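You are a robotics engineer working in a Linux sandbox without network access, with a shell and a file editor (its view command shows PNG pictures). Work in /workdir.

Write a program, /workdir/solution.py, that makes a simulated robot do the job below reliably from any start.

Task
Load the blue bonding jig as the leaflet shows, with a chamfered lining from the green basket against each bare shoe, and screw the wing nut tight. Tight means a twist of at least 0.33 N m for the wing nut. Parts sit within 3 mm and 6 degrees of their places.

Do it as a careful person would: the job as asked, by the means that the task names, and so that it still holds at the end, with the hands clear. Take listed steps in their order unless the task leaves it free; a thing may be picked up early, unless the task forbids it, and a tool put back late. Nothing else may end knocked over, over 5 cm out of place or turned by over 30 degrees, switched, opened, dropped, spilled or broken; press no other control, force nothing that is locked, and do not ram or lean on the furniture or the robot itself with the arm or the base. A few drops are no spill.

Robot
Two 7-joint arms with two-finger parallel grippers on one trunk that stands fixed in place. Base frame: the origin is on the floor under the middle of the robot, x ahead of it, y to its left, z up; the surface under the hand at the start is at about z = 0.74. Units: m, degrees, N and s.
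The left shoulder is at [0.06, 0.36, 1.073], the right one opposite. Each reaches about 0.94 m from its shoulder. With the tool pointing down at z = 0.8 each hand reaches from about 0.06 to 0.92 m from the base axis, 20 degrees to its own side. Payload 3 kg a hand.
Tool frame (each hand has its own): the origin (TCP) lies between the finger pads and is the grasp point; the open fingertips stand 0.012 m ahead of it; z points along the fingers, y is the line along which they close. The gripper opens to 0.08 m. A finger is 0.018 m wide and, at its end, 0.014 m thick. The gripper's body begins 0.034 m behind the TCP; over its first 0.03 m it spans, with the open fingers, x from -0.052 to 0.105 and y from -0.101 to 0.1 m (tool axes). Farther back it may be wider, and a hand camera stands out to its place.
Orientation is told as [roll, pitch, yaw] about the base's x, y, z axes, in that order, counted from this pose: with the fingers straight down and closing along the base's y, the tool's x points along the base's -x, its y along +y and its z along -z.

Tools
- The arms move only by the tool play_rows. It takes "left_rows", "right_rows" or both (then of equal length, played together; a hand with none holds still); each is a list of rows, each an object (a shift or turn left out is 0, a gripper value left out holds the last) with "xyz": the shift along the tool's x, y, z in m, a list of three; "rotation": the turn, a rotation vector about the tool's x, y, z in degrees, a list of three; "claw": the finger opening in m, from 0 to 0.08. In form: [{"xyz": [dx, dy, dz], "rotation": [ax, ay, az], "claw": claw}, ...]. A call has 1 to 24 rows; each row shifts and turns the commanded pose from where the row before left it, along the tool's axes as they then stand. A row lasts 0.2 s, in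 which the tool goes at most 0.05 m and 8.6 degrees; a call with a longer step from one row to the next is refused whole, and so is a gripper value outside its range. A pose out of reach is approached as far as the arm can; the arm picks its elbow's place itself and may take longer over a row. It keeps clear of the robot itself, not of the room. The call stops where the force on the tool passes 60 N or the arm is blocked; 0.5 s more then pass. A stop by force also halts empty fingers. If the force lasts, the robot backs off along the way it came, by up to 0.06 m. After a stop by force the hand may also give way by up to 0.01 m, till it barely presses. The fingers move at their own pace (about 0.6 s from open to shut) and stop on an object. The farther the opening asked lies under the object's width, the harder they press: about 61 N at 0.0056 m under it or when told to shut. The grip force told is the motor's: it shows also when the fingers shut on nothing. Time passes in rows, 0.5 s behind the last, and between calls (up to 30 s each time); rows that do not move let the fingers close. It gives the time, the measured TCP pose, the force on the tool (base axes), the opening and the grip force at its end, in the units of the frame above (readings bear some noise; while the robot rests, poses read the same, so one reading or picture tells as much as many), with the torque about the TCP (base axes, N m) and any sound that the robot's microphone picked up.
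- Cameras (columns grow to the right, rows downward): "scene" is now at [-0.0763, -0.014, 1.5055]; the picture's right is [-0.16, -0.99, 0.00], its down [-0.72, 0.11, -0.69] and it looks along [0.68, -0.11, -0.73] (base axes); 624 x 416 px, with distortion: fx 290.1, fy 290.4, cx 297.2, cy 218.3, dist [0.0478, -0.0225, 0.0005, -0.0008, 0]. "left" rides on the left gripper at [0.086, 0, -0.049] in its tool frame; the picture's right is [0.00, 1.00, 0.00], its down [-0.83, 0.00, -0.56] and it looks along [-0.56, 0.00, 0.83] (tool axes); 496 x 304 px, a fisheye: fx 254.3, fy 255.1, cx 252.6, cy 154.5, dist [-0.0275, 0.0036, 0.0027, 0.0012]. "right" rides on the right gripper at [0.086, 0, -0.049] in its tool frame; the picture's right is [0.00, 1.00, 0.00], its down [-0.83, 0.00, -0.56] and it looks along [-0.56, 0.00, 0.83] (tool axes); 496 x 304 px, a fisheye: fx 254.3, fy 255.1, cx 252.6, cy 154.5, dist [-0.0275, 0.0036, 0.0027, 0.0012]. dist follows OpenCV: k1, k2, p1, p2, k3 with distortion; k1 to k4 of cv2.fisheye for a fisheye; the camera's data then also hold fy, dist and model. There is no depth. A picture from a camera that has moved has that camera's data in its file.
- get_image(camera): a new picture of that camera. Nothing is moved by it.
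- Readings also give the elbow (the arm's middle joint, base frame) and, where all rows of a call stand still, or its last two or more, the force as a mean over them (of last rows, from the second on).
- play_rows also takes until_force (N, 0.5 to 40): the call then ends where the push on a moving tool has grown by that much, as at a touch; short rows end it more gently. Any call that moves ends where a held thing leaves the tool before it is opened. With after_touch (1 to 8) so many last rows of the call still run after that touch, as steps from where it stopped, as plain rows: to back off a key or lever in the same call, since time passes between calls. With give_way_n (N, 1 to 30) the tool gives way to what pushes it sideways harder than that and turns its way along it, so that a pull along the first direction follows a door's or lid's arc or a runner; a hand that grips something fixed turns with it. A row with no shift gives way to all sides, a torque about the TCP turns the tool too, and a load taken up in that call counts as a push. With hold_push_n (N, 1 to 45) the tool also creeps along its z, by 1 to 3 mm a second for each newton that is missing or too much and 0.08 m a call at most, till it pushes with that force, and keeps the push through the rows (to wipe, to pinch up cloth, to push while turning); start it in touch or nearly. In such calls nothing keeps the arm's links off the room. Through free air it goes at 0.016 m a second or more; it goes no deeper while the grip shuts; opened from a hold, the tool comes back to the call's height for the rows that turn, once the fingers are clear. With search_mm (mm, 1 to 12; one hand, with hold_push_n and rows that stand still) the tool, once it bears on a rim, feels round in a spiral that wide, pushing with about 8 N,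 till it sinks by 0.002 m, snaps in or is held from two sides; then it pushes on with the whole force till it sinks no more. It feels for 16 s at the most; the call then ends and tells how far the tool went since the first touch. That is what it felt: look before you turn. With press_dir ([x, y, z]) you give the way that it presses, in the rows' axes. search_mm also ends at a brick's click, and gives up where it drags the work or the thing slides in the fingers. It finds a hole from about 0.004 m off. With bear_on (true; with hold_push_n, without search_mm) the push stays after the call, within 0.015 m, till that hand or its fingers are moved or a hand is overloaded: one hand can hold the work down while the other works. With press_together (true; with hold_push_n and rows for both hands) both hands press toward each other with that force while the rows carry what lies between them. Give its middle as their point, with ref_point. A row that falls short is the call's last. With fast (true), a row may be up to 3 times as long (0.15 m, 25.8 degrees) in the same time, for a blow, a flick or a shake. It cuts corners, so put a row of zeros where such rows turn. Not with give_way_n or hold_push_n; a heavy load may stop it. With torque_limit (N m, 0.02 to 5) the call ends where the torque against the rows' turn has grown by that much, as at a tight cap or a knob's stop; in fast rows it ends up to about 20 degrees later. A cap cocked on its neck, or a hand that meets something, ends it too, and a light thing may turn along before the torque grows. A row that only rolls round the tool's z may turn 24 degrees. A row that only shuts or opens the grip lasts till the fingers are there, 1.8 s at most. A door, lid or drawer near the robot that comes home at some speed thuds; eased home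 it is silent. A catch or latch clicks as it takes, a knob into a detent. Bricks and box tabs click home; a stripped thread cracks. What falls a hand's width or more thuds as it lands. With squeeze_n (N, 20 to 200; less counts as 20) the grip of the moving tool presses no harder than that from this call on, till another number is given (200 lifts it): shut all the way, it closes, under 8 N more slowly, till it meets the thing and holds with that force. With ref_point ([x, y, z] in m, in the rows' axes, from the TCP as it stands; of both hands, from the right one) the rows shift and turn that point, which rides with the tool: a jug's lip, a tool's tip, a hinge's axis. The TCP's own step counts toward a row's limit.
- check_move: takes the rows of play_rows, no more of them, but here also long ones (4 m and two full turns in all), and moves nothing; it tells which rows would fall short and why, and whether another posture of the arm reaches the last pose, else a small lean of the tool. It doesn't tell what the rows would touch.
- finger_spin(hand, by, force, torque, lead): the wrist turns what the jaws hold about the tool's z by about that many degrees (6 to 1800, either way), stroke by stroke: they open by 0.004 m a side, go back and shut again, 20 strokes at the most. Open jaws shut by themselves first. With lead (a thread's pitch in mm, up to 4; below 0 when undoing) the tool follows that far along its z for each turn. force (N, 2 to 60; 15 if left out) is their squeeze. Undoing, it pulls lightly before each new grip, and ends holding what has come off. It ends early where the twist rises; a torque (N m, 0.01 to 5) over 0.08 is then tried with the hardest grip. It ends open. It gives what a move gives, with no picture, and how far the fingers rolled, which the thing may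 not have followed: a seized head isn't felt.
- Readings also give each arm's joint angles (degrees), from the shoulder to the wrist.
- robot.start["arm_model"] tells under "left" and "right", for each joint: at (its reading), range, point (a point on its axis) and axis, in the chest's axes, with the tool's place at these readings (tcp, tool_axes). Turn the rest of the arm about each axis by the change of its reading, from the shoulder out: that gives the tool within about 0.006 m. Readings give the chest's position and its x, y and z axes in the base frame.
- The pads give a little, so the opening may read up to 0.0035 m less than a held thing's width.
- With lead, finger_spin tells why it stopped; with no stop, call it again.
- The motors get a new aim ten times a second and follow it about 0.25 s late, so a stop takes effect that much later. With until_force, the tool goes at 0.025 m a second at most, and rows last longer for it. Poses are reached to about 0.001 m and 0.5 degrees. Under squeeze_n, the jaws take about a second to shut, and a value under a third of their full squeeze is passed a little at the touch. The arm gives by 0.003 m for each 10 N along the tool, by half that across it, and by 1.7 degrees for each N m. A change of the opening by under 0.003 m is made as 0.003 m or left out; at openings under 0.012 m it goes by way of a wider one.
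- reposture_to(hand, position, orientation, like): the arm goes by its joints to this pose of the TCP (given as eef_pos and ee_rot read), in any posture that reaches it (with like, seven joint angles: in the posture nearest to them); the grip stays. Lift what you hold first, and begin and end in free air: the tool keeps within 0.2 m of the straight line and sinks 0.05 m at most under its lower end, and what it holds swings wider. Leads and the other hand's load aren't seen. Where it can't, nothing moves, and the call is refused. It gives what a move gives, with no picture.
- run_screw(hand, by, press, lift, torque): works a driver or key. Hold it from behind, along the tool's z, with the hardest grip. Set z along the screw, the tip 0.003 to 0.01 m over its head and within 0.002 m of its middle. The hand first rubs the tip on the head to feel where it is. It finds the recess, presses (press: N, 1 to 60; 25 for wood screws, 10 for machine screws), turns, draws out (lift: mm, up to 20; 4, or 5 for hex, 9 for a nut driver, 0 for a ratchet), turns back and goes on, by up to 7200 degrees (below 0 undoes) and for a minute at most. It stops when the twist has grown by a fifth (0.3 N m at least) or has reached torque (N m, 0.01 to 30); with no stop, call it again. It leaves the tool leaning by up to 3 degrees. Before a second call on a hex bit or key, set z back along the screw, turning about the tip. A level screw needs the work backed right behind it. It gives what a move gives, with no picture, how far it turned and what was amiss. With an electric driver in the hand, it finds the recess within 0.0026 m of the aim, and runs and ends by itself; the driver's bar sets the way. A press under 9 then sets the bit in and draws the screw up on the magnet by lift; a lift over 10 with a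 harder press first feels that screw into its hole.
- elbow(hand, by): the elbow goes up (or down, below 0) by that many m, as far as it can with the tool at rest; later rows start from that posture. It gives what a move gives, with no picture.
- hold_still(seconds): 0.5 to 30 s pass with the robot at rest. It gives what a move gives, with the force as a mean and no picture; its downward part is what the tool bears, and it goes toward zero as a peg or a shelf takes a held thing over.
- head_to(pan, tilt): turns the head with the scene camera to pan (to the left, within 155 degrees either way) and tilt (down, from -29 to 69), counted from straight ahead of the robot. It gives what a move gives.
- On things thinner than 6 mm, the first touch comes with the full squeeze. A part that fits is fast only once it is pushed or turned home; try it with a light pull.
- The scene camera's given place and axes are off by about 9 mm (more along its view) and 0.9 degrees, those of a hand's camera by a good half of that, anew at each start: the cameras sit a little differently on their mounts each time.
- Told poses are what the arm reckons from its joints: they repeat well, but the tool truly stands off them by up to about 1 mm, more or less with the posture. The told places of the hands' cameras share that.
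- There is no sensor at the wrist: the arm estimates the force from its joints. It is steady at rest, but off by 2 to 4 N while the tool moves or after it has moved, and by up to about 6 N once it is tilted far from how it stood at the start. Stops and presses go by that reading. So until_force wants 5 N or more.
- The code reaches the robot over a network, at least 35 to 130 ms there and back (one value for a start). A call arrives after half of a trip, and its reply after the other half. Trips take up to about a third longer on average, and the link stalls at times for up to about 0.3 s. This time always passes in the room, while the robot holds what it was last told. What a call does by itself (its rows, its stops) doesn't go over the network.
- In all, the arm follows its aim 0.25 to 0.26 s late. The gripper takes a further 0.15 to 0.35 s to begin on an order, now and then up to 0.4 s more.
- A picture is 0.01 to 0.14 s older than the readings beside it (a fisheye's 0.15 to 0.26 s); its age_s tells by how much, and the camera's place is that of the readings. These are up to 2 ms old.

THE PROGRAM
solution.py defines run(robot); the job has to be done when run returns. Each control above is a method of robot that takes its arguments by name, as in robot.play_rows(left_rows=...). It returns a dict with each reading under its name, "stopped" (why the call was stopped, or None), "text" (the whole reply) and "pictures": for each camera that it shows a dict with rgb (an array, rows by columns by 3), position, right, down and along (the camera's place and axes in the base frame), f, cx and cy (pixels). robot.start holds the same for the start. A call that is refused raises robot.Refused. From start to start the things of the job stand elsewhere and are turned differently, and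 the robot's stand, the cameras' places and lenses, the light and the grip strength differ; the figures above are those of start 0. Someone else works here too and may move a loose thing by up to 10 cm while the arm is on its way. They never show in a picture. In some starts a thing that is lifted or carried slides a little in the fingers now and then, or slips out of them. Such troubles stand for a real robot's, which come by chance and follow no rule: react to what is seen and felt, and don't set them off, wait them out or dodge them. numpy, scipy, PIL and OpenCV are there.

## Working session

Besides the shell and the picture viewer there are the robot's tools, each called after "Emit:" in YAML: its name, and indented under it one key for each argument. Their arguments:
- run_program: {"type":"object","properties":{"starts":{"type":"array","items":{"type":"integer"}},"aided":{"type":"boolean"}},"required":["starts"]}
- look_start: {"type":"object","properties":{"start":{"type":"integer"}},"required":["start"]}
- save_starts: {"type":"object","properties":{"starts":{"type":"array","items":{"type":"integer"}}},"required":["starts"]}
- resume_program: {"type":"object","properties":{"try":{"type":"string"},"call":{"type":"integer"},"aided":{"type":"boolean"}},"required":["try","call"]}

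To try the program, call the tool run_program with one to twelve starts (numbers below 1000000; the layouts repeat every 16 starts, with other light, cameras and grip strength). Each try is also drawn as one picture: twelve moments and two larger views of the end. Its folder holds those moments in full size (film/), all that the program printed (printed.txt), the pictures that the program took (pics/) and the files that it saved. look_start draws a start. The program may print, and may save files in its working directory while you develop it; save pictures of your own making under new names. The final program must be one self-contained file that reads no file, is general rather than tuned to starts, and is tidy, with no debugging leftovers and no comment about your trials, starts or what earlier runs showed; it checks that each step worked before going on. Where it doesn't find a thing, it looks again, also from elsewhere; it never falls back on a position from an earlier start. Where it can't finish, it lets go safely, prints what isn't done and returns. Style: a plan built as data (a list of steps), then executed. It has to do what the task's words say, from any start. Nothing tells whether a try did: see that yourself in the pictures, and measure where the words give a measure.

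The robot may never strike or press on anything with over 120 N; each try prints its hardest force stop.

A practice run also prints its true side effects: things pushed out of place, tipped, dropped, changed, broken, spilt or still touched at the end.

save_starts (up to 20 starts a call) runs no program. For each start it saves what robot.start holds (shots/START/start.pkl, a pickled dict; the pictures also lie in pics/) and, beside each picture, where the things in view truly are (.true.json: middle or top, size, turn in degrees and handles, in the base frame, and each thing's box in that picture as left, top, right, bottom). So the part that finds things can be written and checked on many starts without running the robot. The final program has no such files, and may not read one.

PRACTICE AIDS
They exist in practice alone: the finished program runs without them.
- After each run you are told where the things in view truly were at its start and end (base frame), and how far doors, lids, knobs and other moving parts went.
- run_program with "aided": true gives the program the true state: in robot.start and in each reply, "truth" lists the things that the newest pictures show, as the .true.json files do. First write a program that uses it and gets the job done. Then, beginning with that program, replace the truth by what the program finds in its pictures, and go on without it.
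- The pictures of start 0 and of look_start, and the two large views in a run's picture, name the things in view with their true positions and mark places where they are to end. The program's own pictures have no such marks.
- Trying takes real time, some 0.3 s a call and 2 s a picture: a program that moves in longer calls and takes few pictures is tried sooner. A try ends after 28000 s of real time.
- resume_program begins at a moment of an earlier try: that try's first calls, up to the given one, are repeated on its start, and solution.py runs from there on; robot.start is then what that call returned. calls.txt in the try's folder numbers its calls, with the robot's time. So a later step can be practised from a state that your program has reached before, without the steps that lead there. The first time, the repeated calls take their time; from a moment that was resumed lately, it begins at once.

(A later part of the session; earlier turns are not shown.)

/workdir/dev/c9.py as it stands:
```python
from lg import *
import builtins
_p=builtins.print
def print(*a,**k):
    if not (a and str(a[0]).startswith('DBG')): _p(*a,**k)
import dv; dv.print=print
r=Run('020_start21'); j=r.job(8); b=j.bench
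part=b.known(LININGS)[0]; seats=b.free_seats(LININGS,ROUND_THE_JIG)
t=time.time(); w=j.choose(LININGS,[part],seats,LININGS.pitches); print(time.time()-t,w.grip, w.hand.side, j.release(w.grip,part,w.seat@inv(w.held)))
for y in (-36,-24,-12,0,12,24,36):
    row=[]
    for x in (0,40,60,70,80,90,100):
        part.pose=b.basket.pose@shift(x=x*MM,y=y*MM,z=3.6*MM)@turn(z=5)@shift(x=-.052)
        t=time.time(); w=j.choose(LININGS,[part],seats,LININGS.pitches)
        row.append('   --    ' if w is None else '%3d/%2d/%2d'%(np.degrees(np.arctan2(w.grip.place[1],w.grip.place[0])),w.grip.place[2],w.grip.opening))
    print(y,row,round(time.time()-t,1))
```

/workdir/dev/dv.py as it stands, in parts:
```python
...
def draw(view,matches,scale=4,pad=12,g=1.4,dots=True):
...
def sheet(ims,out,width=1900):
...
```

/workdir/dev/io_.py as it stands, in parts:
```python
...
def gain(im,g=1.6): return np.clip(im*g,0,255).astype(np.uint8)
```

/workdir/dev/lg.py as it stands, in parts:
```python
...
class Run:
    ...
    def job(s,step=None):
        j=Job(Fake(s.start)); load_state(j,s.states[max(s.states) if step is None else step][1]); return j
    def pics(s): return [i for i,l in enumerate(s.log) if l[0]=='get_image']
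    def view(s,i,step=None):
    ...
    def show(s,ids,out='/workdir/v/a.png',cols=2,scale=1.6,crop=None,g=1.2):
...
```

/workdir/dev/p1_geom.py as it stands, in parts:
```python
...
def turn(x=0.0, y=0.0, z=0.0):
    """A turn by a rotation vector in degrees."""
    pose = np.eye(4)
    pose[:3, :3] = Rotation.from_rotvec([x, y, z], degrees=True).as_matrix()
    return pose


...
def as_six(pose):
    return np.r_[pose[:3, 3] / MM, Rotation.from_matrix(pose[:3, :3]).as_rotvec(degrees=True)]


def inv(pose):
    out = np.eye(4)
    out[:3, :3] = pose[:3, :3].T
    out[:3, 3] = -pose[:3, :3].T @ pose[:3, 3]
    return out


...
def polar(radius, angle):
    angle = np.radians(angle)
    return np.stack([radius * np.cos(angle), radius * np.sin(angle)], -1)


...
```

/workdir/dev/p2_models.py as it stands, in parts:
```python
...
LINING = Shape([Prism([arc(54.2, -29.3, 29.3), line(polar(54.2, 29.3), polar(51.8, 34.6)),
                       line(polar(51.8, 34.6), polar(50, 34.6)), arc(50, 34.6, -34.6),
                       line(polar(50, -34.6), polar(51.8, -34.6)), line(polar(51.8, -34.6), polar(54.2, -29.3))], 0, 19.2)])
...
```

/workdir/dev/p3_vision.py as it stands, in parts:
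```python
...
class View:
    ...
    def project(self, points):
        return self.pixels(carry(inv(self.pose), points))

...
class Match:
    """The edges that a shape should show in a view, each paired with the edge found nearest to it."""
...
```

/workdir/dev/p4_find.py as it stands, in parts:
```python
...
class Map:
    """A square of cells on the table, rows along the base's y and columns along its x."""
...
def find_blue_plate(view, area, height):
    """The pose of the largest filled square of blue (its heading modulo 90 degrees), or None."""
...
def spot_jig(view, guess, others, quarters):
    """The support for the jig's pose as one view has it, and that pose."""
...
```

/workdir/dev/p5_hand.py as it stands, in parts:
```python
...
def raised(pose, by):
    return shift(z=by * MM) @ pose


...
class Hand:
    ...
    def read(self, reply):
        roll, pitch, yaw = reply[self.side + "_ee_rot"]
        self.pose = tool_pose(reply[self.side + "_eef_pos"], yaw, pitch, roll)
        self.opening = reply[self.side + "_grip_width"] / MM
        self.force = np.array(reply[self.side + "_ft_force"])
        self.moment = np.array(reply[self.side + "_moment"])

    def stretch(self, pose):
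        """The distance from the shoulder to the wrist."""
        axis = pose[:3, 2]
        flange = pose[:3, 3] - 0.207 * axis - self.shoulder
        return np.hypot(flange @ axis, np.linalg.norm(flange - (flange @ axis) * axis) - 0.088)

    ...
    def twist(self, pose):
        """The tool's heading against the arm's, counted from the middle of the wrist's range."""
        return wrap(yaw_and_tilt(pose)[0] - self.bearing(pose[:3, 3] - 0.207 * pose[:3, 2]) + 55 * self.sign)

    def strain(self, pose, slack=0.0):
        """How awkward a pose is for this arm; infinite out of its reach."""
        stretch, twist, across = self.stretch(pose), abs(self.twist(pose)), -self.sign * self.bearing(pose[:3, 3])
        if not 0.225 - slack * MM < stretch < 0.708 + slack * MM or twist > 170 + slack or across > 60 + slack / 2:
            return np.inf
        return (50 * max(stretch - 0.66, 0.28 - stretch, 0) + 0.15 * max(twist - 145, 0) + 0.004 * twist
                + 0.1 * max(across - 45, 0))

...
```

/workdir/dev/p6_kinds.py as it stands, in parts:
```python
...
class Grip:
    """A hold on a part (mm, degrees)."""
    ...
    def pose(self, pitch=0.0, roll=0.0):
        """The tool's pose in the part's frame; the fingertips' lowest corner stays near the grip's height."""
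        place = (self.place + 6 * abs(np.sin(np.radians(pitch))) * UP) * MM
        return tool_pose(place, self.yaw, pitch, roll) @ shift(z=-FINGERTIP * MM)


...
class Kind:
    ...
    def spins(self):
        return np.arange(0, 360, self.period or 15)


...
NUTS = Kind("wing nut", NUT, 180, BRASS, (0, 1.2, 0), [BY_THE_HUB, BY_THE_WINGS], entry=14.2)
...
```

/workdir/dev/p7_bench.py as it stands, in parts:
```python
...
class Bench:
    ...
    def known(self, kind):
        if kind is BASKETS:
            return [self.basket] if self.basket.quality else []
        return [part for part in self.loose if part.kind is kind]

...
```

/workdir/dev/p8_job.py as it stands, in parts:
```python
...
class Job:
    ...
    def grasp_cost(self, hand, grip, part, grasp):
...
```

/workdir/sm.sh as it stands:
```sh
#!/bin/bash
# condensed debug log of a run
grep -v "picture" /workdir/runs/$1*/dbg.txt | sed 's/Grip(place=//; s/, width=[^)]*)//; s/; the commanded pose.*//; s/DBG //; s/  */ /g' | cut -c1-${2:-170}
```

Emit:
run_program:
  starts: [24,31,23,18]

```text
start 24: the program ran to its end; ended at 347 s after 213 calls; force stops 0; side effects: none; picture: runs/023_start24/film.png
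truly, at the start (base frame, m): clamp ring middle [0.798, -0.065, 0.75], turned 128.0 degrees; spreader cone middle [0.657, 0.084, 0.756], turned 135.0 degrees; chamfered lining middle [0.435, 0.09, 0.756], turned 40.0 degrees; bare clutch shoe middle [0.592, -0.189, 0.753], turned 94.0 degrees; chamfered lining middle [0.466, 0.137, 0.756], turned 47.0 degrees; bare clutch shoe middle [0.781, -0.218, 0.753], turned -46.0 degrees; chamfered lining middle [0.512, 0.169, 0.756], turned 54.0 degrees; bare clutch shoe middle [0.669, -0.246, 0.753], turned -101.0 degrees; thick washer middle [0.516, -0.065, 0.757], turned 131.0 degrees; wing nut middle [0.731, 0.041, 0.755], turned 124.0 degrees; green basket middle [0.471, 0.134, 0.781], turned 46.0 degrees; washer rest middle [0.516, -0.065, 0.749], turned -49.0 degrees; leaflet middle [0.8, 0.264, 0.876], turned -38.0 degrees
truly, at the end (base frame, m): clamp ring middle [0.797, -0.064, 0.75], turned 128.0 degrees; spreader cone middle [0.657, 0.084, 0.756], turned 135.0 degrees; chamfered lining middle [0.435, 0.09, 0.756], turned 40.0 degrees; bare clutch shoe middle [0.592, -0.189, 0.753], turned 94.0 degrees; chamfered lining middle [0.466, 0.137, 0.756], turned 47.0 degrees; bare clutch shoe middle [0.781, -0.218, 0.753], turned -46.0 degrees; chamfered lining middle [0.512, 0.169, 0.756], turned 54.0 degrees; bare clutch shoe middle [0.669, -0.246, 0.753], turned -101.0 degrees; thick washer middle [0.524, -0.06, 0.754], turned 124.0 degrees; wing nut middle [0.731, 0.039, 0.755], turned 124.0 degrees; leaflet middle [0.8, 0.264, 0.876], turned -38.0 degrees; washer rest middle [0.51, -0.065, 0.749], turned -55.0 degrees; green basket middle [0.471, 0.134, 0.781], turned 46.0 degrees; door lever middle [0.59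, 0.765, 1.024], turned to -0.0 degrees (shut 0.0, open 40.0); door middle [0.391, 0.974, 1.002], turned to 0.0 degrees (shut 0.0, open 100.0); red-taped bundle middle [0.855, -0.293, 0.753], turned -58.0 degrees
truly, parts that move: door lever turns from 0 (shut) to 40 (open) degrees: -0 at the start, -0 to -0 on the way, -0 at the end; door turns from 0 (shut) to 100 (open) degrees: 0 at the start, 0 to 0 on the way, 0 at the end
spre clam wing wash spre clam wing wash spre clam wing

start 31: the program ran to its end; ended at 162 s after 77 calls; force stops 0; side effects: none; picture: runs/023_start31/film.png
truly, at the start (base frame, m): clamp ring middle [0.882, -0.054, 0.748], turned -66.0 degrees; spreader cone middle [0.727, 0.146, 0.754], turned 80.0 degrees; chamfered lining middle [0.454, 0.135, 0.754], turned 36.0 degrees; bare clutch shoe middle [0.707, -0.081, 0.751], turned -76.0 degrees; chamfered lining middle [0.489, 0.179, 0.754], turned 43.0 degrees; bare clutch shoe middle [0.629, -0.148, 0.751], turned 58.0 degrees; chamfered lining middle [0.537, 0.208, 0.754], turned 50.0 degrees; bare clutch shoe middle [0.776, -0.202, 0.751], turned -154.0 degrees; thick washer middle [0.548, -0.068, 0.755], turned 144.0 degrees; wing nut middle [0.792, 0.054, 0.752], turned -76.0 degrees; washer rest middle [0.548, -0.068, 0.747], turned -36.0 degrees; green basket middle [0.493, 0.177, 0.779], turned 42.0 degrees; red-taped bundle middle [0.901, -0.237, 0.761], turned -58.0 degrees; leaflet middle [0.822, 0.32, 0.874], turned -41.0 degrees
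truly, at the end (base frame, m): clamp ring middle [0.88, -0.056, 0.748], turned -65.0 degrees; spreader cone middle [0.727, 0.146, 0.754], turned 80.0 degrees; chamfered lining middle [0.454, 0.135, 0.754], turned 36.0 degrees; bare clutch shoe middle [0.707, -0.081, 0.751], turned -76.0 degrees; chamfered lining middle [0.489, 0.179, 0.754], turned 43.0 degrees; bare clutch shoe middle [0.629, -0.148, 0.751], turned 58.0 degrees; chamfered lining middle [0.537, 0.208, 0.754], turned 50.0 degrees; bare clutch shoe middle [0.776, -0.202, 0.751], turned -154.0 degrees; thick washer middle [0.548, -0.068, 0.755], turned 144.0 degrees; wing nut middle [0.789, -0.002, 0.752], turned -76.0 degrees; leaflet middle [0.822, 0.32, 0.874], turned -41.0 degrees; washer rest middle [0.548, -0.068, 0.747], turned -36.0 degrees; red-taped bundle middle [0.901, -0.237, 0.761], turned -58.0 degrees; green basket middle [0.493, 0.177, 0.779], turned 42.0 degrees; blue-taped bundle middle [1.025, -0.192, 0.751], turned -55.0 degrees; brown mailer left inner wall middle [0.942, -0.34, 0.742], turned to 0.0 degrees (shut 90.0, open 0.0)
truly, parts that move: door lever turns from 0 (shut) to 40 (open) degrees: -0 at the start, -0 to -0 on the way, -0 at the end; door turns from 0 (shut) to 100 (open) degrees: 0 at the start, 0 to 0 on the way, 0 at the end; brown mailer left inner wall turns from 90 (shut) to 0 (open) degrees: 0 at the start, 0 to 0 on the way, 0 at the end; brown mailer left wall top turns from 90 (shut) to 0 (open) degrees: 0 at the start, 0 to 0 on the way, 0 at the end; brown mailer left outer wall turns from 90 (shut) to 0 (open) degrees: 0 at the start, 0 to 0 on the way, 0 at the end; brown mailer left back ear turns from 90 (shut) to 0 (open) degrees: 0 at the start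, 0 to 0 on the way, 0 at the end
Traceback (most recent call last):
  File "solution.py", line 1624, in run
    job.pick(kind, [part.pose])
    ~~~~~~~~^^^^^^^^^^^^^^^^^^^
  File "solution.py", line 1346, in pick
    if not bench.look_again(hand.look(), part):
           ~~~~~~~~~~~~~~~~^^^^^^^^^^^^^^^^^^^
  File "solution.py", line 1071, in look_again
    self.loose.remove(part)
    ~~~~~~~~~~~~~~~~~^^^^^^
ValueError: list.remov

start 23: the program ran to its end; ended at 396 s after 211 calls; force stops 0; side effects: none; picture: runs/023_start23/film.png
truly, at the start (base frame, m): clamp ring middle [0.817, -0.136, 0.739], turned 133.0 degrees; spreader cone middle [0.751, 0.139, 0.745], turned -49.0 degrees; chamfered lining middle [0.457, 0.086, 0.745], turned 48.0 degrees; bare clutch shoe middle [0.62, -0.201, 0.742], turned 69.0 degrees; chamfered lining middle [0.482, 0.137, 0.745], turned 55.0 degrees; bare clutch shoe middle [0.683, -0.173, 0.742], turned 49.0 degrees; chamfered lining middle [0.522, 0.175, 0.745], turned 62.0 degrees; bare clutch shoe middle [0.69, -0.278, 0.742], turned -175.0 degrees; thick washer middle [0.524, -0.101, 0.746], turned 155.0 degrees; wing nut middle [0.752, 0.002, 0.743], turned 146.0 degrees; green basket middle [0.487, 0.135, 0.77], turned 54.0 degrees; washer rest middle [0.524, -0.101, 0.738], turned -25.0 degrees; red-taped bundle middle [0.893, -0.268, 0.742], turned 125.0 degrees; leaflet middle [0.918, 0.208, 0.865], turned -40.0 degrees
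truly, at the end (base frame, m): clamp ring middle [0.816, -0.136, 0.739], turned 128.0 degrees; spreader cone middle [0.751, 0.139, 0.745], turned -48.0 degrees; chamfered lining middle [0.457, 0.086, 0.745], turned 48.0 degrees; bare clutch shoe middle [0.62, -0.201, 0.742], turned 69.0 degrees; chamfered lining middle [0.481, 0.137, 0.745], turned 54.0 degrees; bare clutch shoe middle [0.683, -0.173, 0.742], turned 49.0 degrees; chamfered lining middle [0.522, 0.175, 0.745], turned 62.0 degrees; thick washer middle [0.523, -0.102, 0.746], turned 155.0 degrees; wing nut middle [0.752, 0.002, 0.743], turned 146.0 degrees; washer rest middle [0.524, -0.101, 0.738], turned -25.0 degrees; green basket middle [0.487, 0.135, 0.77], turned 54.0 degrees; door lever middle [0.576, 0.78, 1.013], turned to -0.0 degrees (shut 0.0, open 40.0); door middle [0.367, 0.979, 0.991], turned to 0.0 degrees (shut 0.0, open 100.0)
truly, parts that move: door lever turns from 0 (shut) to 40 (open) degrees: -0 at the start, -0 to -0 on the way, -0 at the end; door turns from 0 (shut) to 100 (open) degrees: 0 at the start, 0 to 0 on the way, 0 at the end; brown mailer left inner wall turns from 90 (shut) to 0 (open) degrees: 0 at the start, 0 to 0 on the way, 0 at the end
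spre clam lini wash spre clam wash spre clam wash

start 18: the program ran to its end; ended at 386 s after 229 calls; force stops 0; side effects: none; picture: runs/023_start18/film.png
truly, at the start (base frame, m): clamp ring middle [0.646, -0.173, 0.745], turned 104.0 degrees; spreader cone middle [0.644, 0.066, 0.751], turned -162.0 degrees; chamfered lining middle [0.406, 0.206, 0.751], turned 2.0 degrees; bare clutch shoe middle [0.527, -0.061, 0.748], turned 97.0 degrees; chamfered lining middle [0.459, 0.224, 0.751], turned 9.0 degrees; bare clutch shoe middle [0.393, -0.075, 0.748], turned -7.0 degrees; chamfered lining middle [0.515, 0.221, 0.751], turned 16.0 degrees; bare clutch shoe middle [0.524, -0.235, 0.748], turned -74.0 degrees; thick washer middle [0.363, 0.049, 0.752], turned 83.0 degrees; wing nut middle [0.697, -0.052, 0.749], turned -56.0 degrees; green basket middle [0.462, 0.219, 0.776], turned 8.0 degrees; red-taped bundle middle [0.545, -0.304, 0.748], turned -96.0 degrees; washer rest middle [0.363, 0.049, 0.744], turned -97.0 degrees; blue-taped bundle middle [0.67, -0.348, 0.748], turned -94.0 degrees; leaflet middle [0.84, 0.146, 0.871], turned -91.0 degrees; brown mailer left inner wall middle [0.514, -0.412, 0.739], turned to 0.0 degrees (shut 90.0, open 0.0)
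truly, at the end (base frame, m): clamp ring middle [0.645, -0.172, 0.745], turned 104.0 degrees; spreader cone middle [0.644, 0.066, 0.751], turned -163.0 degrees; chamfered lining middle [0.406, 0.206, 0.751], turned 2.0 degrees; bare clutch shoe middle [0.527, -0.061, 0.748], turned 97.0 degrees; chamfered lining middle [0.46, 0.223, 0.751], turned 8.0 degrees; bare clutch shoe middle [0.393, -0.075, 0.748], turned -7.0 degrees; chamfered lining middle [0.515, 0.221, 0.751], turned 16.0 degrees; bare clutch shoe middle [0.524, -0.235, 0.748], turned -74.0 degrees; thick washer middle [0.364, 0.048, 0.752], turned 84.0 degrees; wing nut middle [0.697, -0.052, 0.749], turned -55.0 degrees; washer rest middle [0.363, 0.049, 0.744], turned -97.0 degrees; green basket middle [0.462, 0.219, 0.776], turned 8.0 degrees; red-taped bundle middle [0.545, -0.304, 0.748], turned -96.0 degrees
truly, parts that move: brown mailer left inner wall turns from 90 (shut) to 0 (open) degrees: 0 at the start, 0 to 0 on the way, 0 at the end; brown mailer front wall turns from 90 (shut) to 0 (open) degrees: 0 at the start, 0 to 0 on the way, 0 at the end; brown mailer right front ear turns from 90 (shut) to 0 (open) degrees: -0 at the start, -0 to -0 on the way, -0 at the end; brown mailer left front ear turns from 90 (shut) to 0 (open) degrees: -0 at the start, -0 to -0 on the way, -0 at the end; brown mailer right outer wall turns from 90 (shut) to 0 (open) degrees: 0 at the start, 0 to 0 on the way, 0 at the end; brown mailer right wall top turns from 90 (shut) to 0 (open) degrees: 0 at the start, 0 to 0 on the way, 0 at the end; brown mailer left wall top turns from 90 (shut) to 0 (open) degrees: 0 at the start, 0 to 0 on the way, 0 at the end; brown mailer left back ear turns from 90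 (shut) to 0 (open) degrees: 0 at the start, 0 to 0 on the way, 0 at the end
cycle 1 spreader cone TROUBLE the spreader cone has moved w 44.1 tcp [-0. -0. 30.]
   landed [[1.0, 0.0, 0.0]]
lini clam wing wash spre clam wing wash spre clam wing wash
```

```bash
cd /workdir/dev; cat > c14.py <<'E'
exec(open('c9.py').read().split("r=Run(")[0])
ims=[]
for name,step,g,pitch in (('021_start24',8,(-22,68),6),('021_start29',7,(-12,78),12)):
    r=Run(name); ids=[i for i in r.pics() if i>r.states[step][0]]
    grip=Grip((*polar(51.7,g[0]),12),g[1],4.5,22); held=inv(grip.pose(pitch))
    for i in ids[2:4]:
        v=r.view(i,step); print(name,i,v.fingers[0][1][:3,3]-v.tool[:3,3])
        m=Match(v,v.pose,LINING,v.tool@held,v.fingers,2.0)
        ims.append(draw(v,[m],scale=4,pad=45))
sheet(ims,'/workdir/v/a.png')
E
python3 c14.py
```

```text
021_start24 172 [-0. -0.  0.]
021_start24 174 [-0. -0. -0.]
021_start29 131 [ 0. -0. -0.]
021_start29 133 [ 0. -0. -0.]
```

View /workdir/v/a.png

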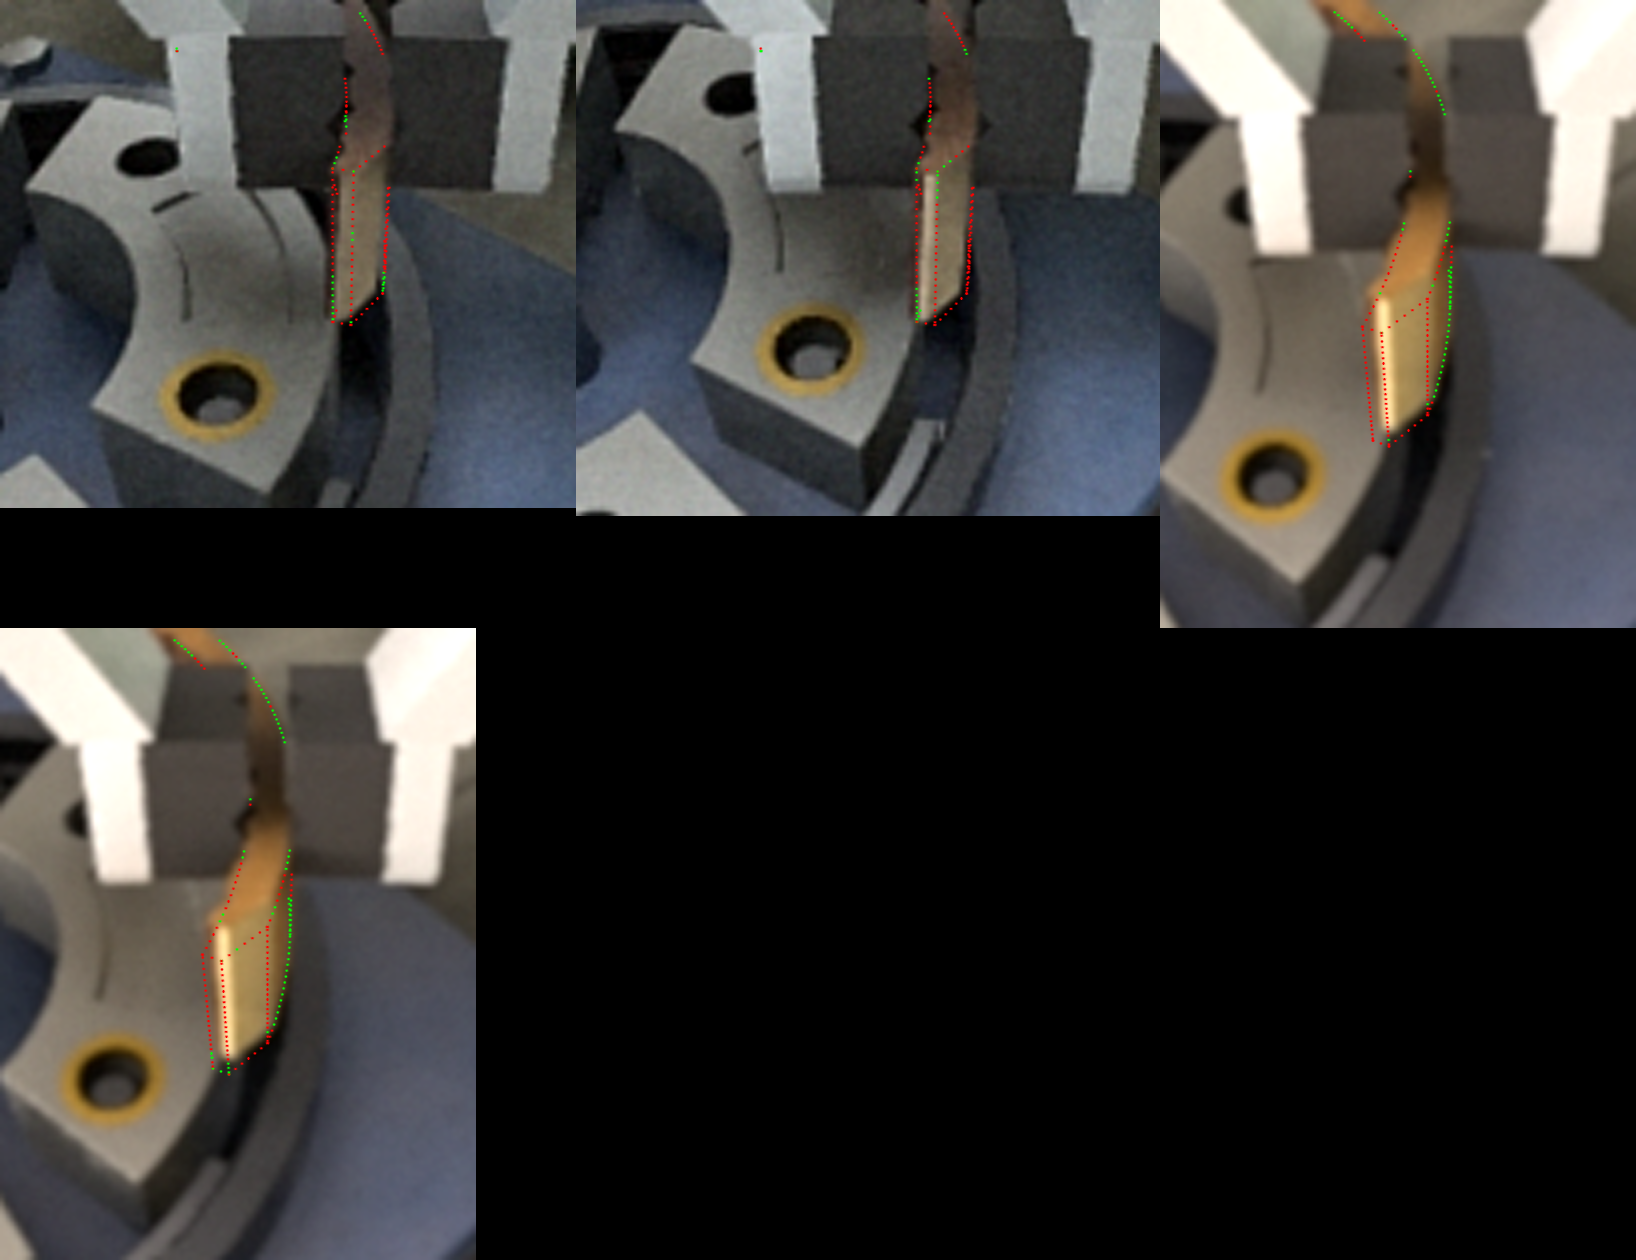

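```bash
cd /workdir/dev; cat > c15.py <<'E'
exec(open('c9.py').read().split("r=Run(")[0])
ims=[]
for name,pts,after in (('021_start21',[(.52,-.217,.761)],64),('021_start23',[(.595,-.157,.748)],28),('022_start24',[(.601,-.165,.76),(.795,-.232,.76)],125)):
    r=Run(name)
    for P in pts:
        c=[]
        for i in r.pics():
            if i<=after or r.log[i][1]['camera']=='scene': continue
            v=r.view(i); px=v.project(np.array([P]))[0]; d=np.linalg.norm(v.pose[:3,3]-P)
            if 50<px[0]<446 and 45<px[1]<225 and all(np.linalg.norm(v.pose[:3,3]-e)>0.05 for _,_,e,_,_ in c): c.append((d,i,v.pose[:3,3],v,px))
        c.sort(key=lambda x:x[0]); print(name,[(i,round(d,2)) for d,i,*_ in c[:8]])
        for d,i,e,v,px in c[:4]:
            x,y=px.astype(int); im=cv2.resize(gain(v.rgb[max(y-45,0):y+45,max(x-55,0):x+55,::-1],1.4),None,fx=4,fy=4,interpolation=cv2.INTER_CUBIC)[::-1,::-1].copy()
            cv2.putText(im,str(i),(4,18),0,0.6,(0,255,255),2); ims.append(im)
sheet(ims,'/workdir/v/a.png',1800)
E
python3 c15.py
```

```text
021_start21 [(104, np.float64(0.2)), (114, np.float64(0.21)), (145, np.float64(0.22)), (155, np.float64(0.23)), (110, np.float64(0.23)), (116, np.float64(0.25)), (68, np.float64(0.26)), (120, np.float64(0.26))]
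021_start23 [(90, np.float64(0.15)), (84, np.float64(0.2)), (74, np.float64(0.21)), (156, np.float64(0.21)), (57, np.float64(0.25)), (165, np.float64(0.25)), (129, np.float64(0.26)), (32, np.float64(0.26))]
022_start24 []
022_start24 []
```

View /workdir/v/a.png

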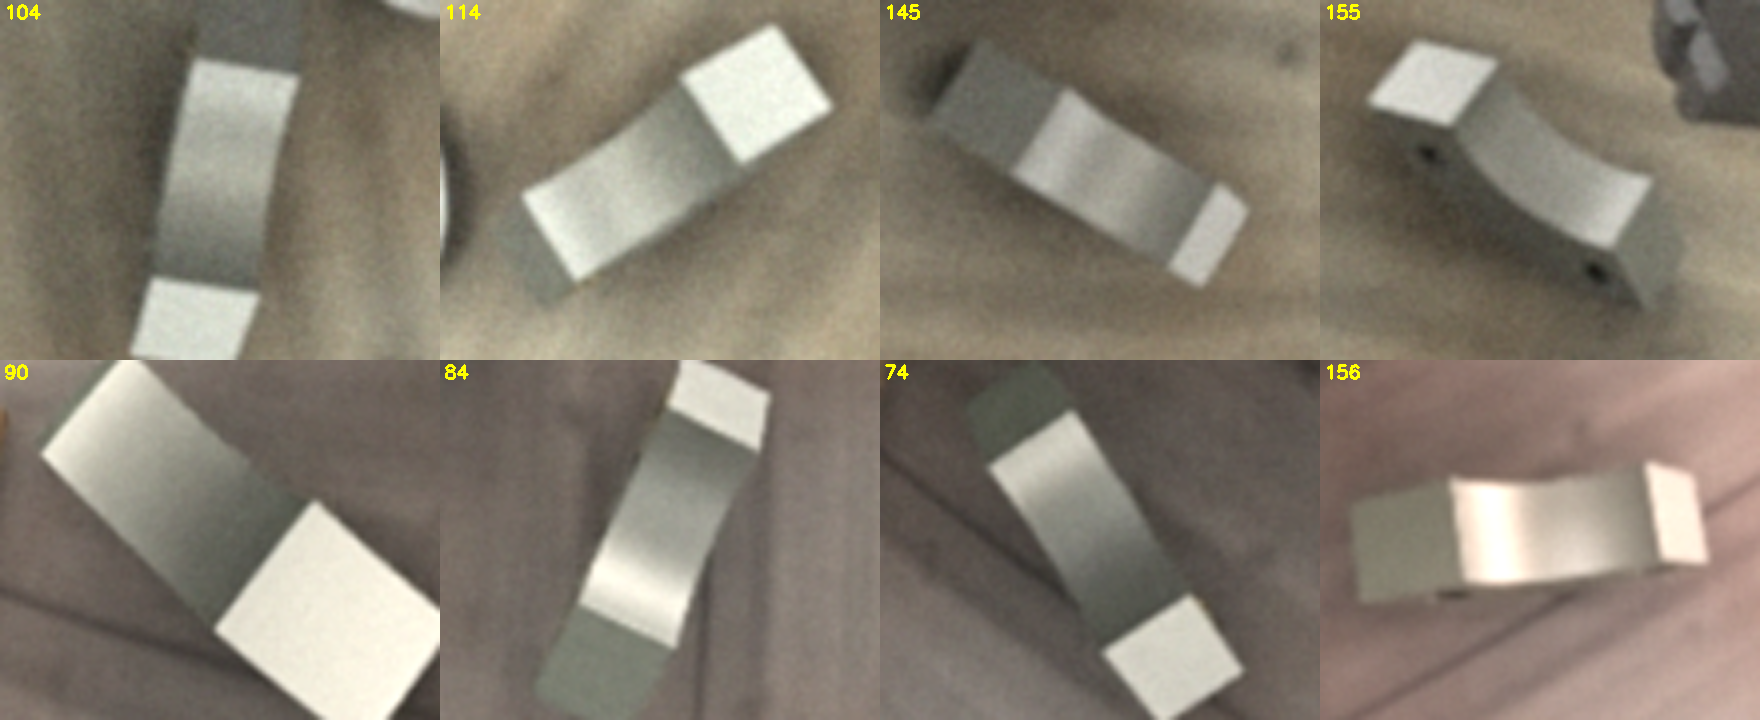

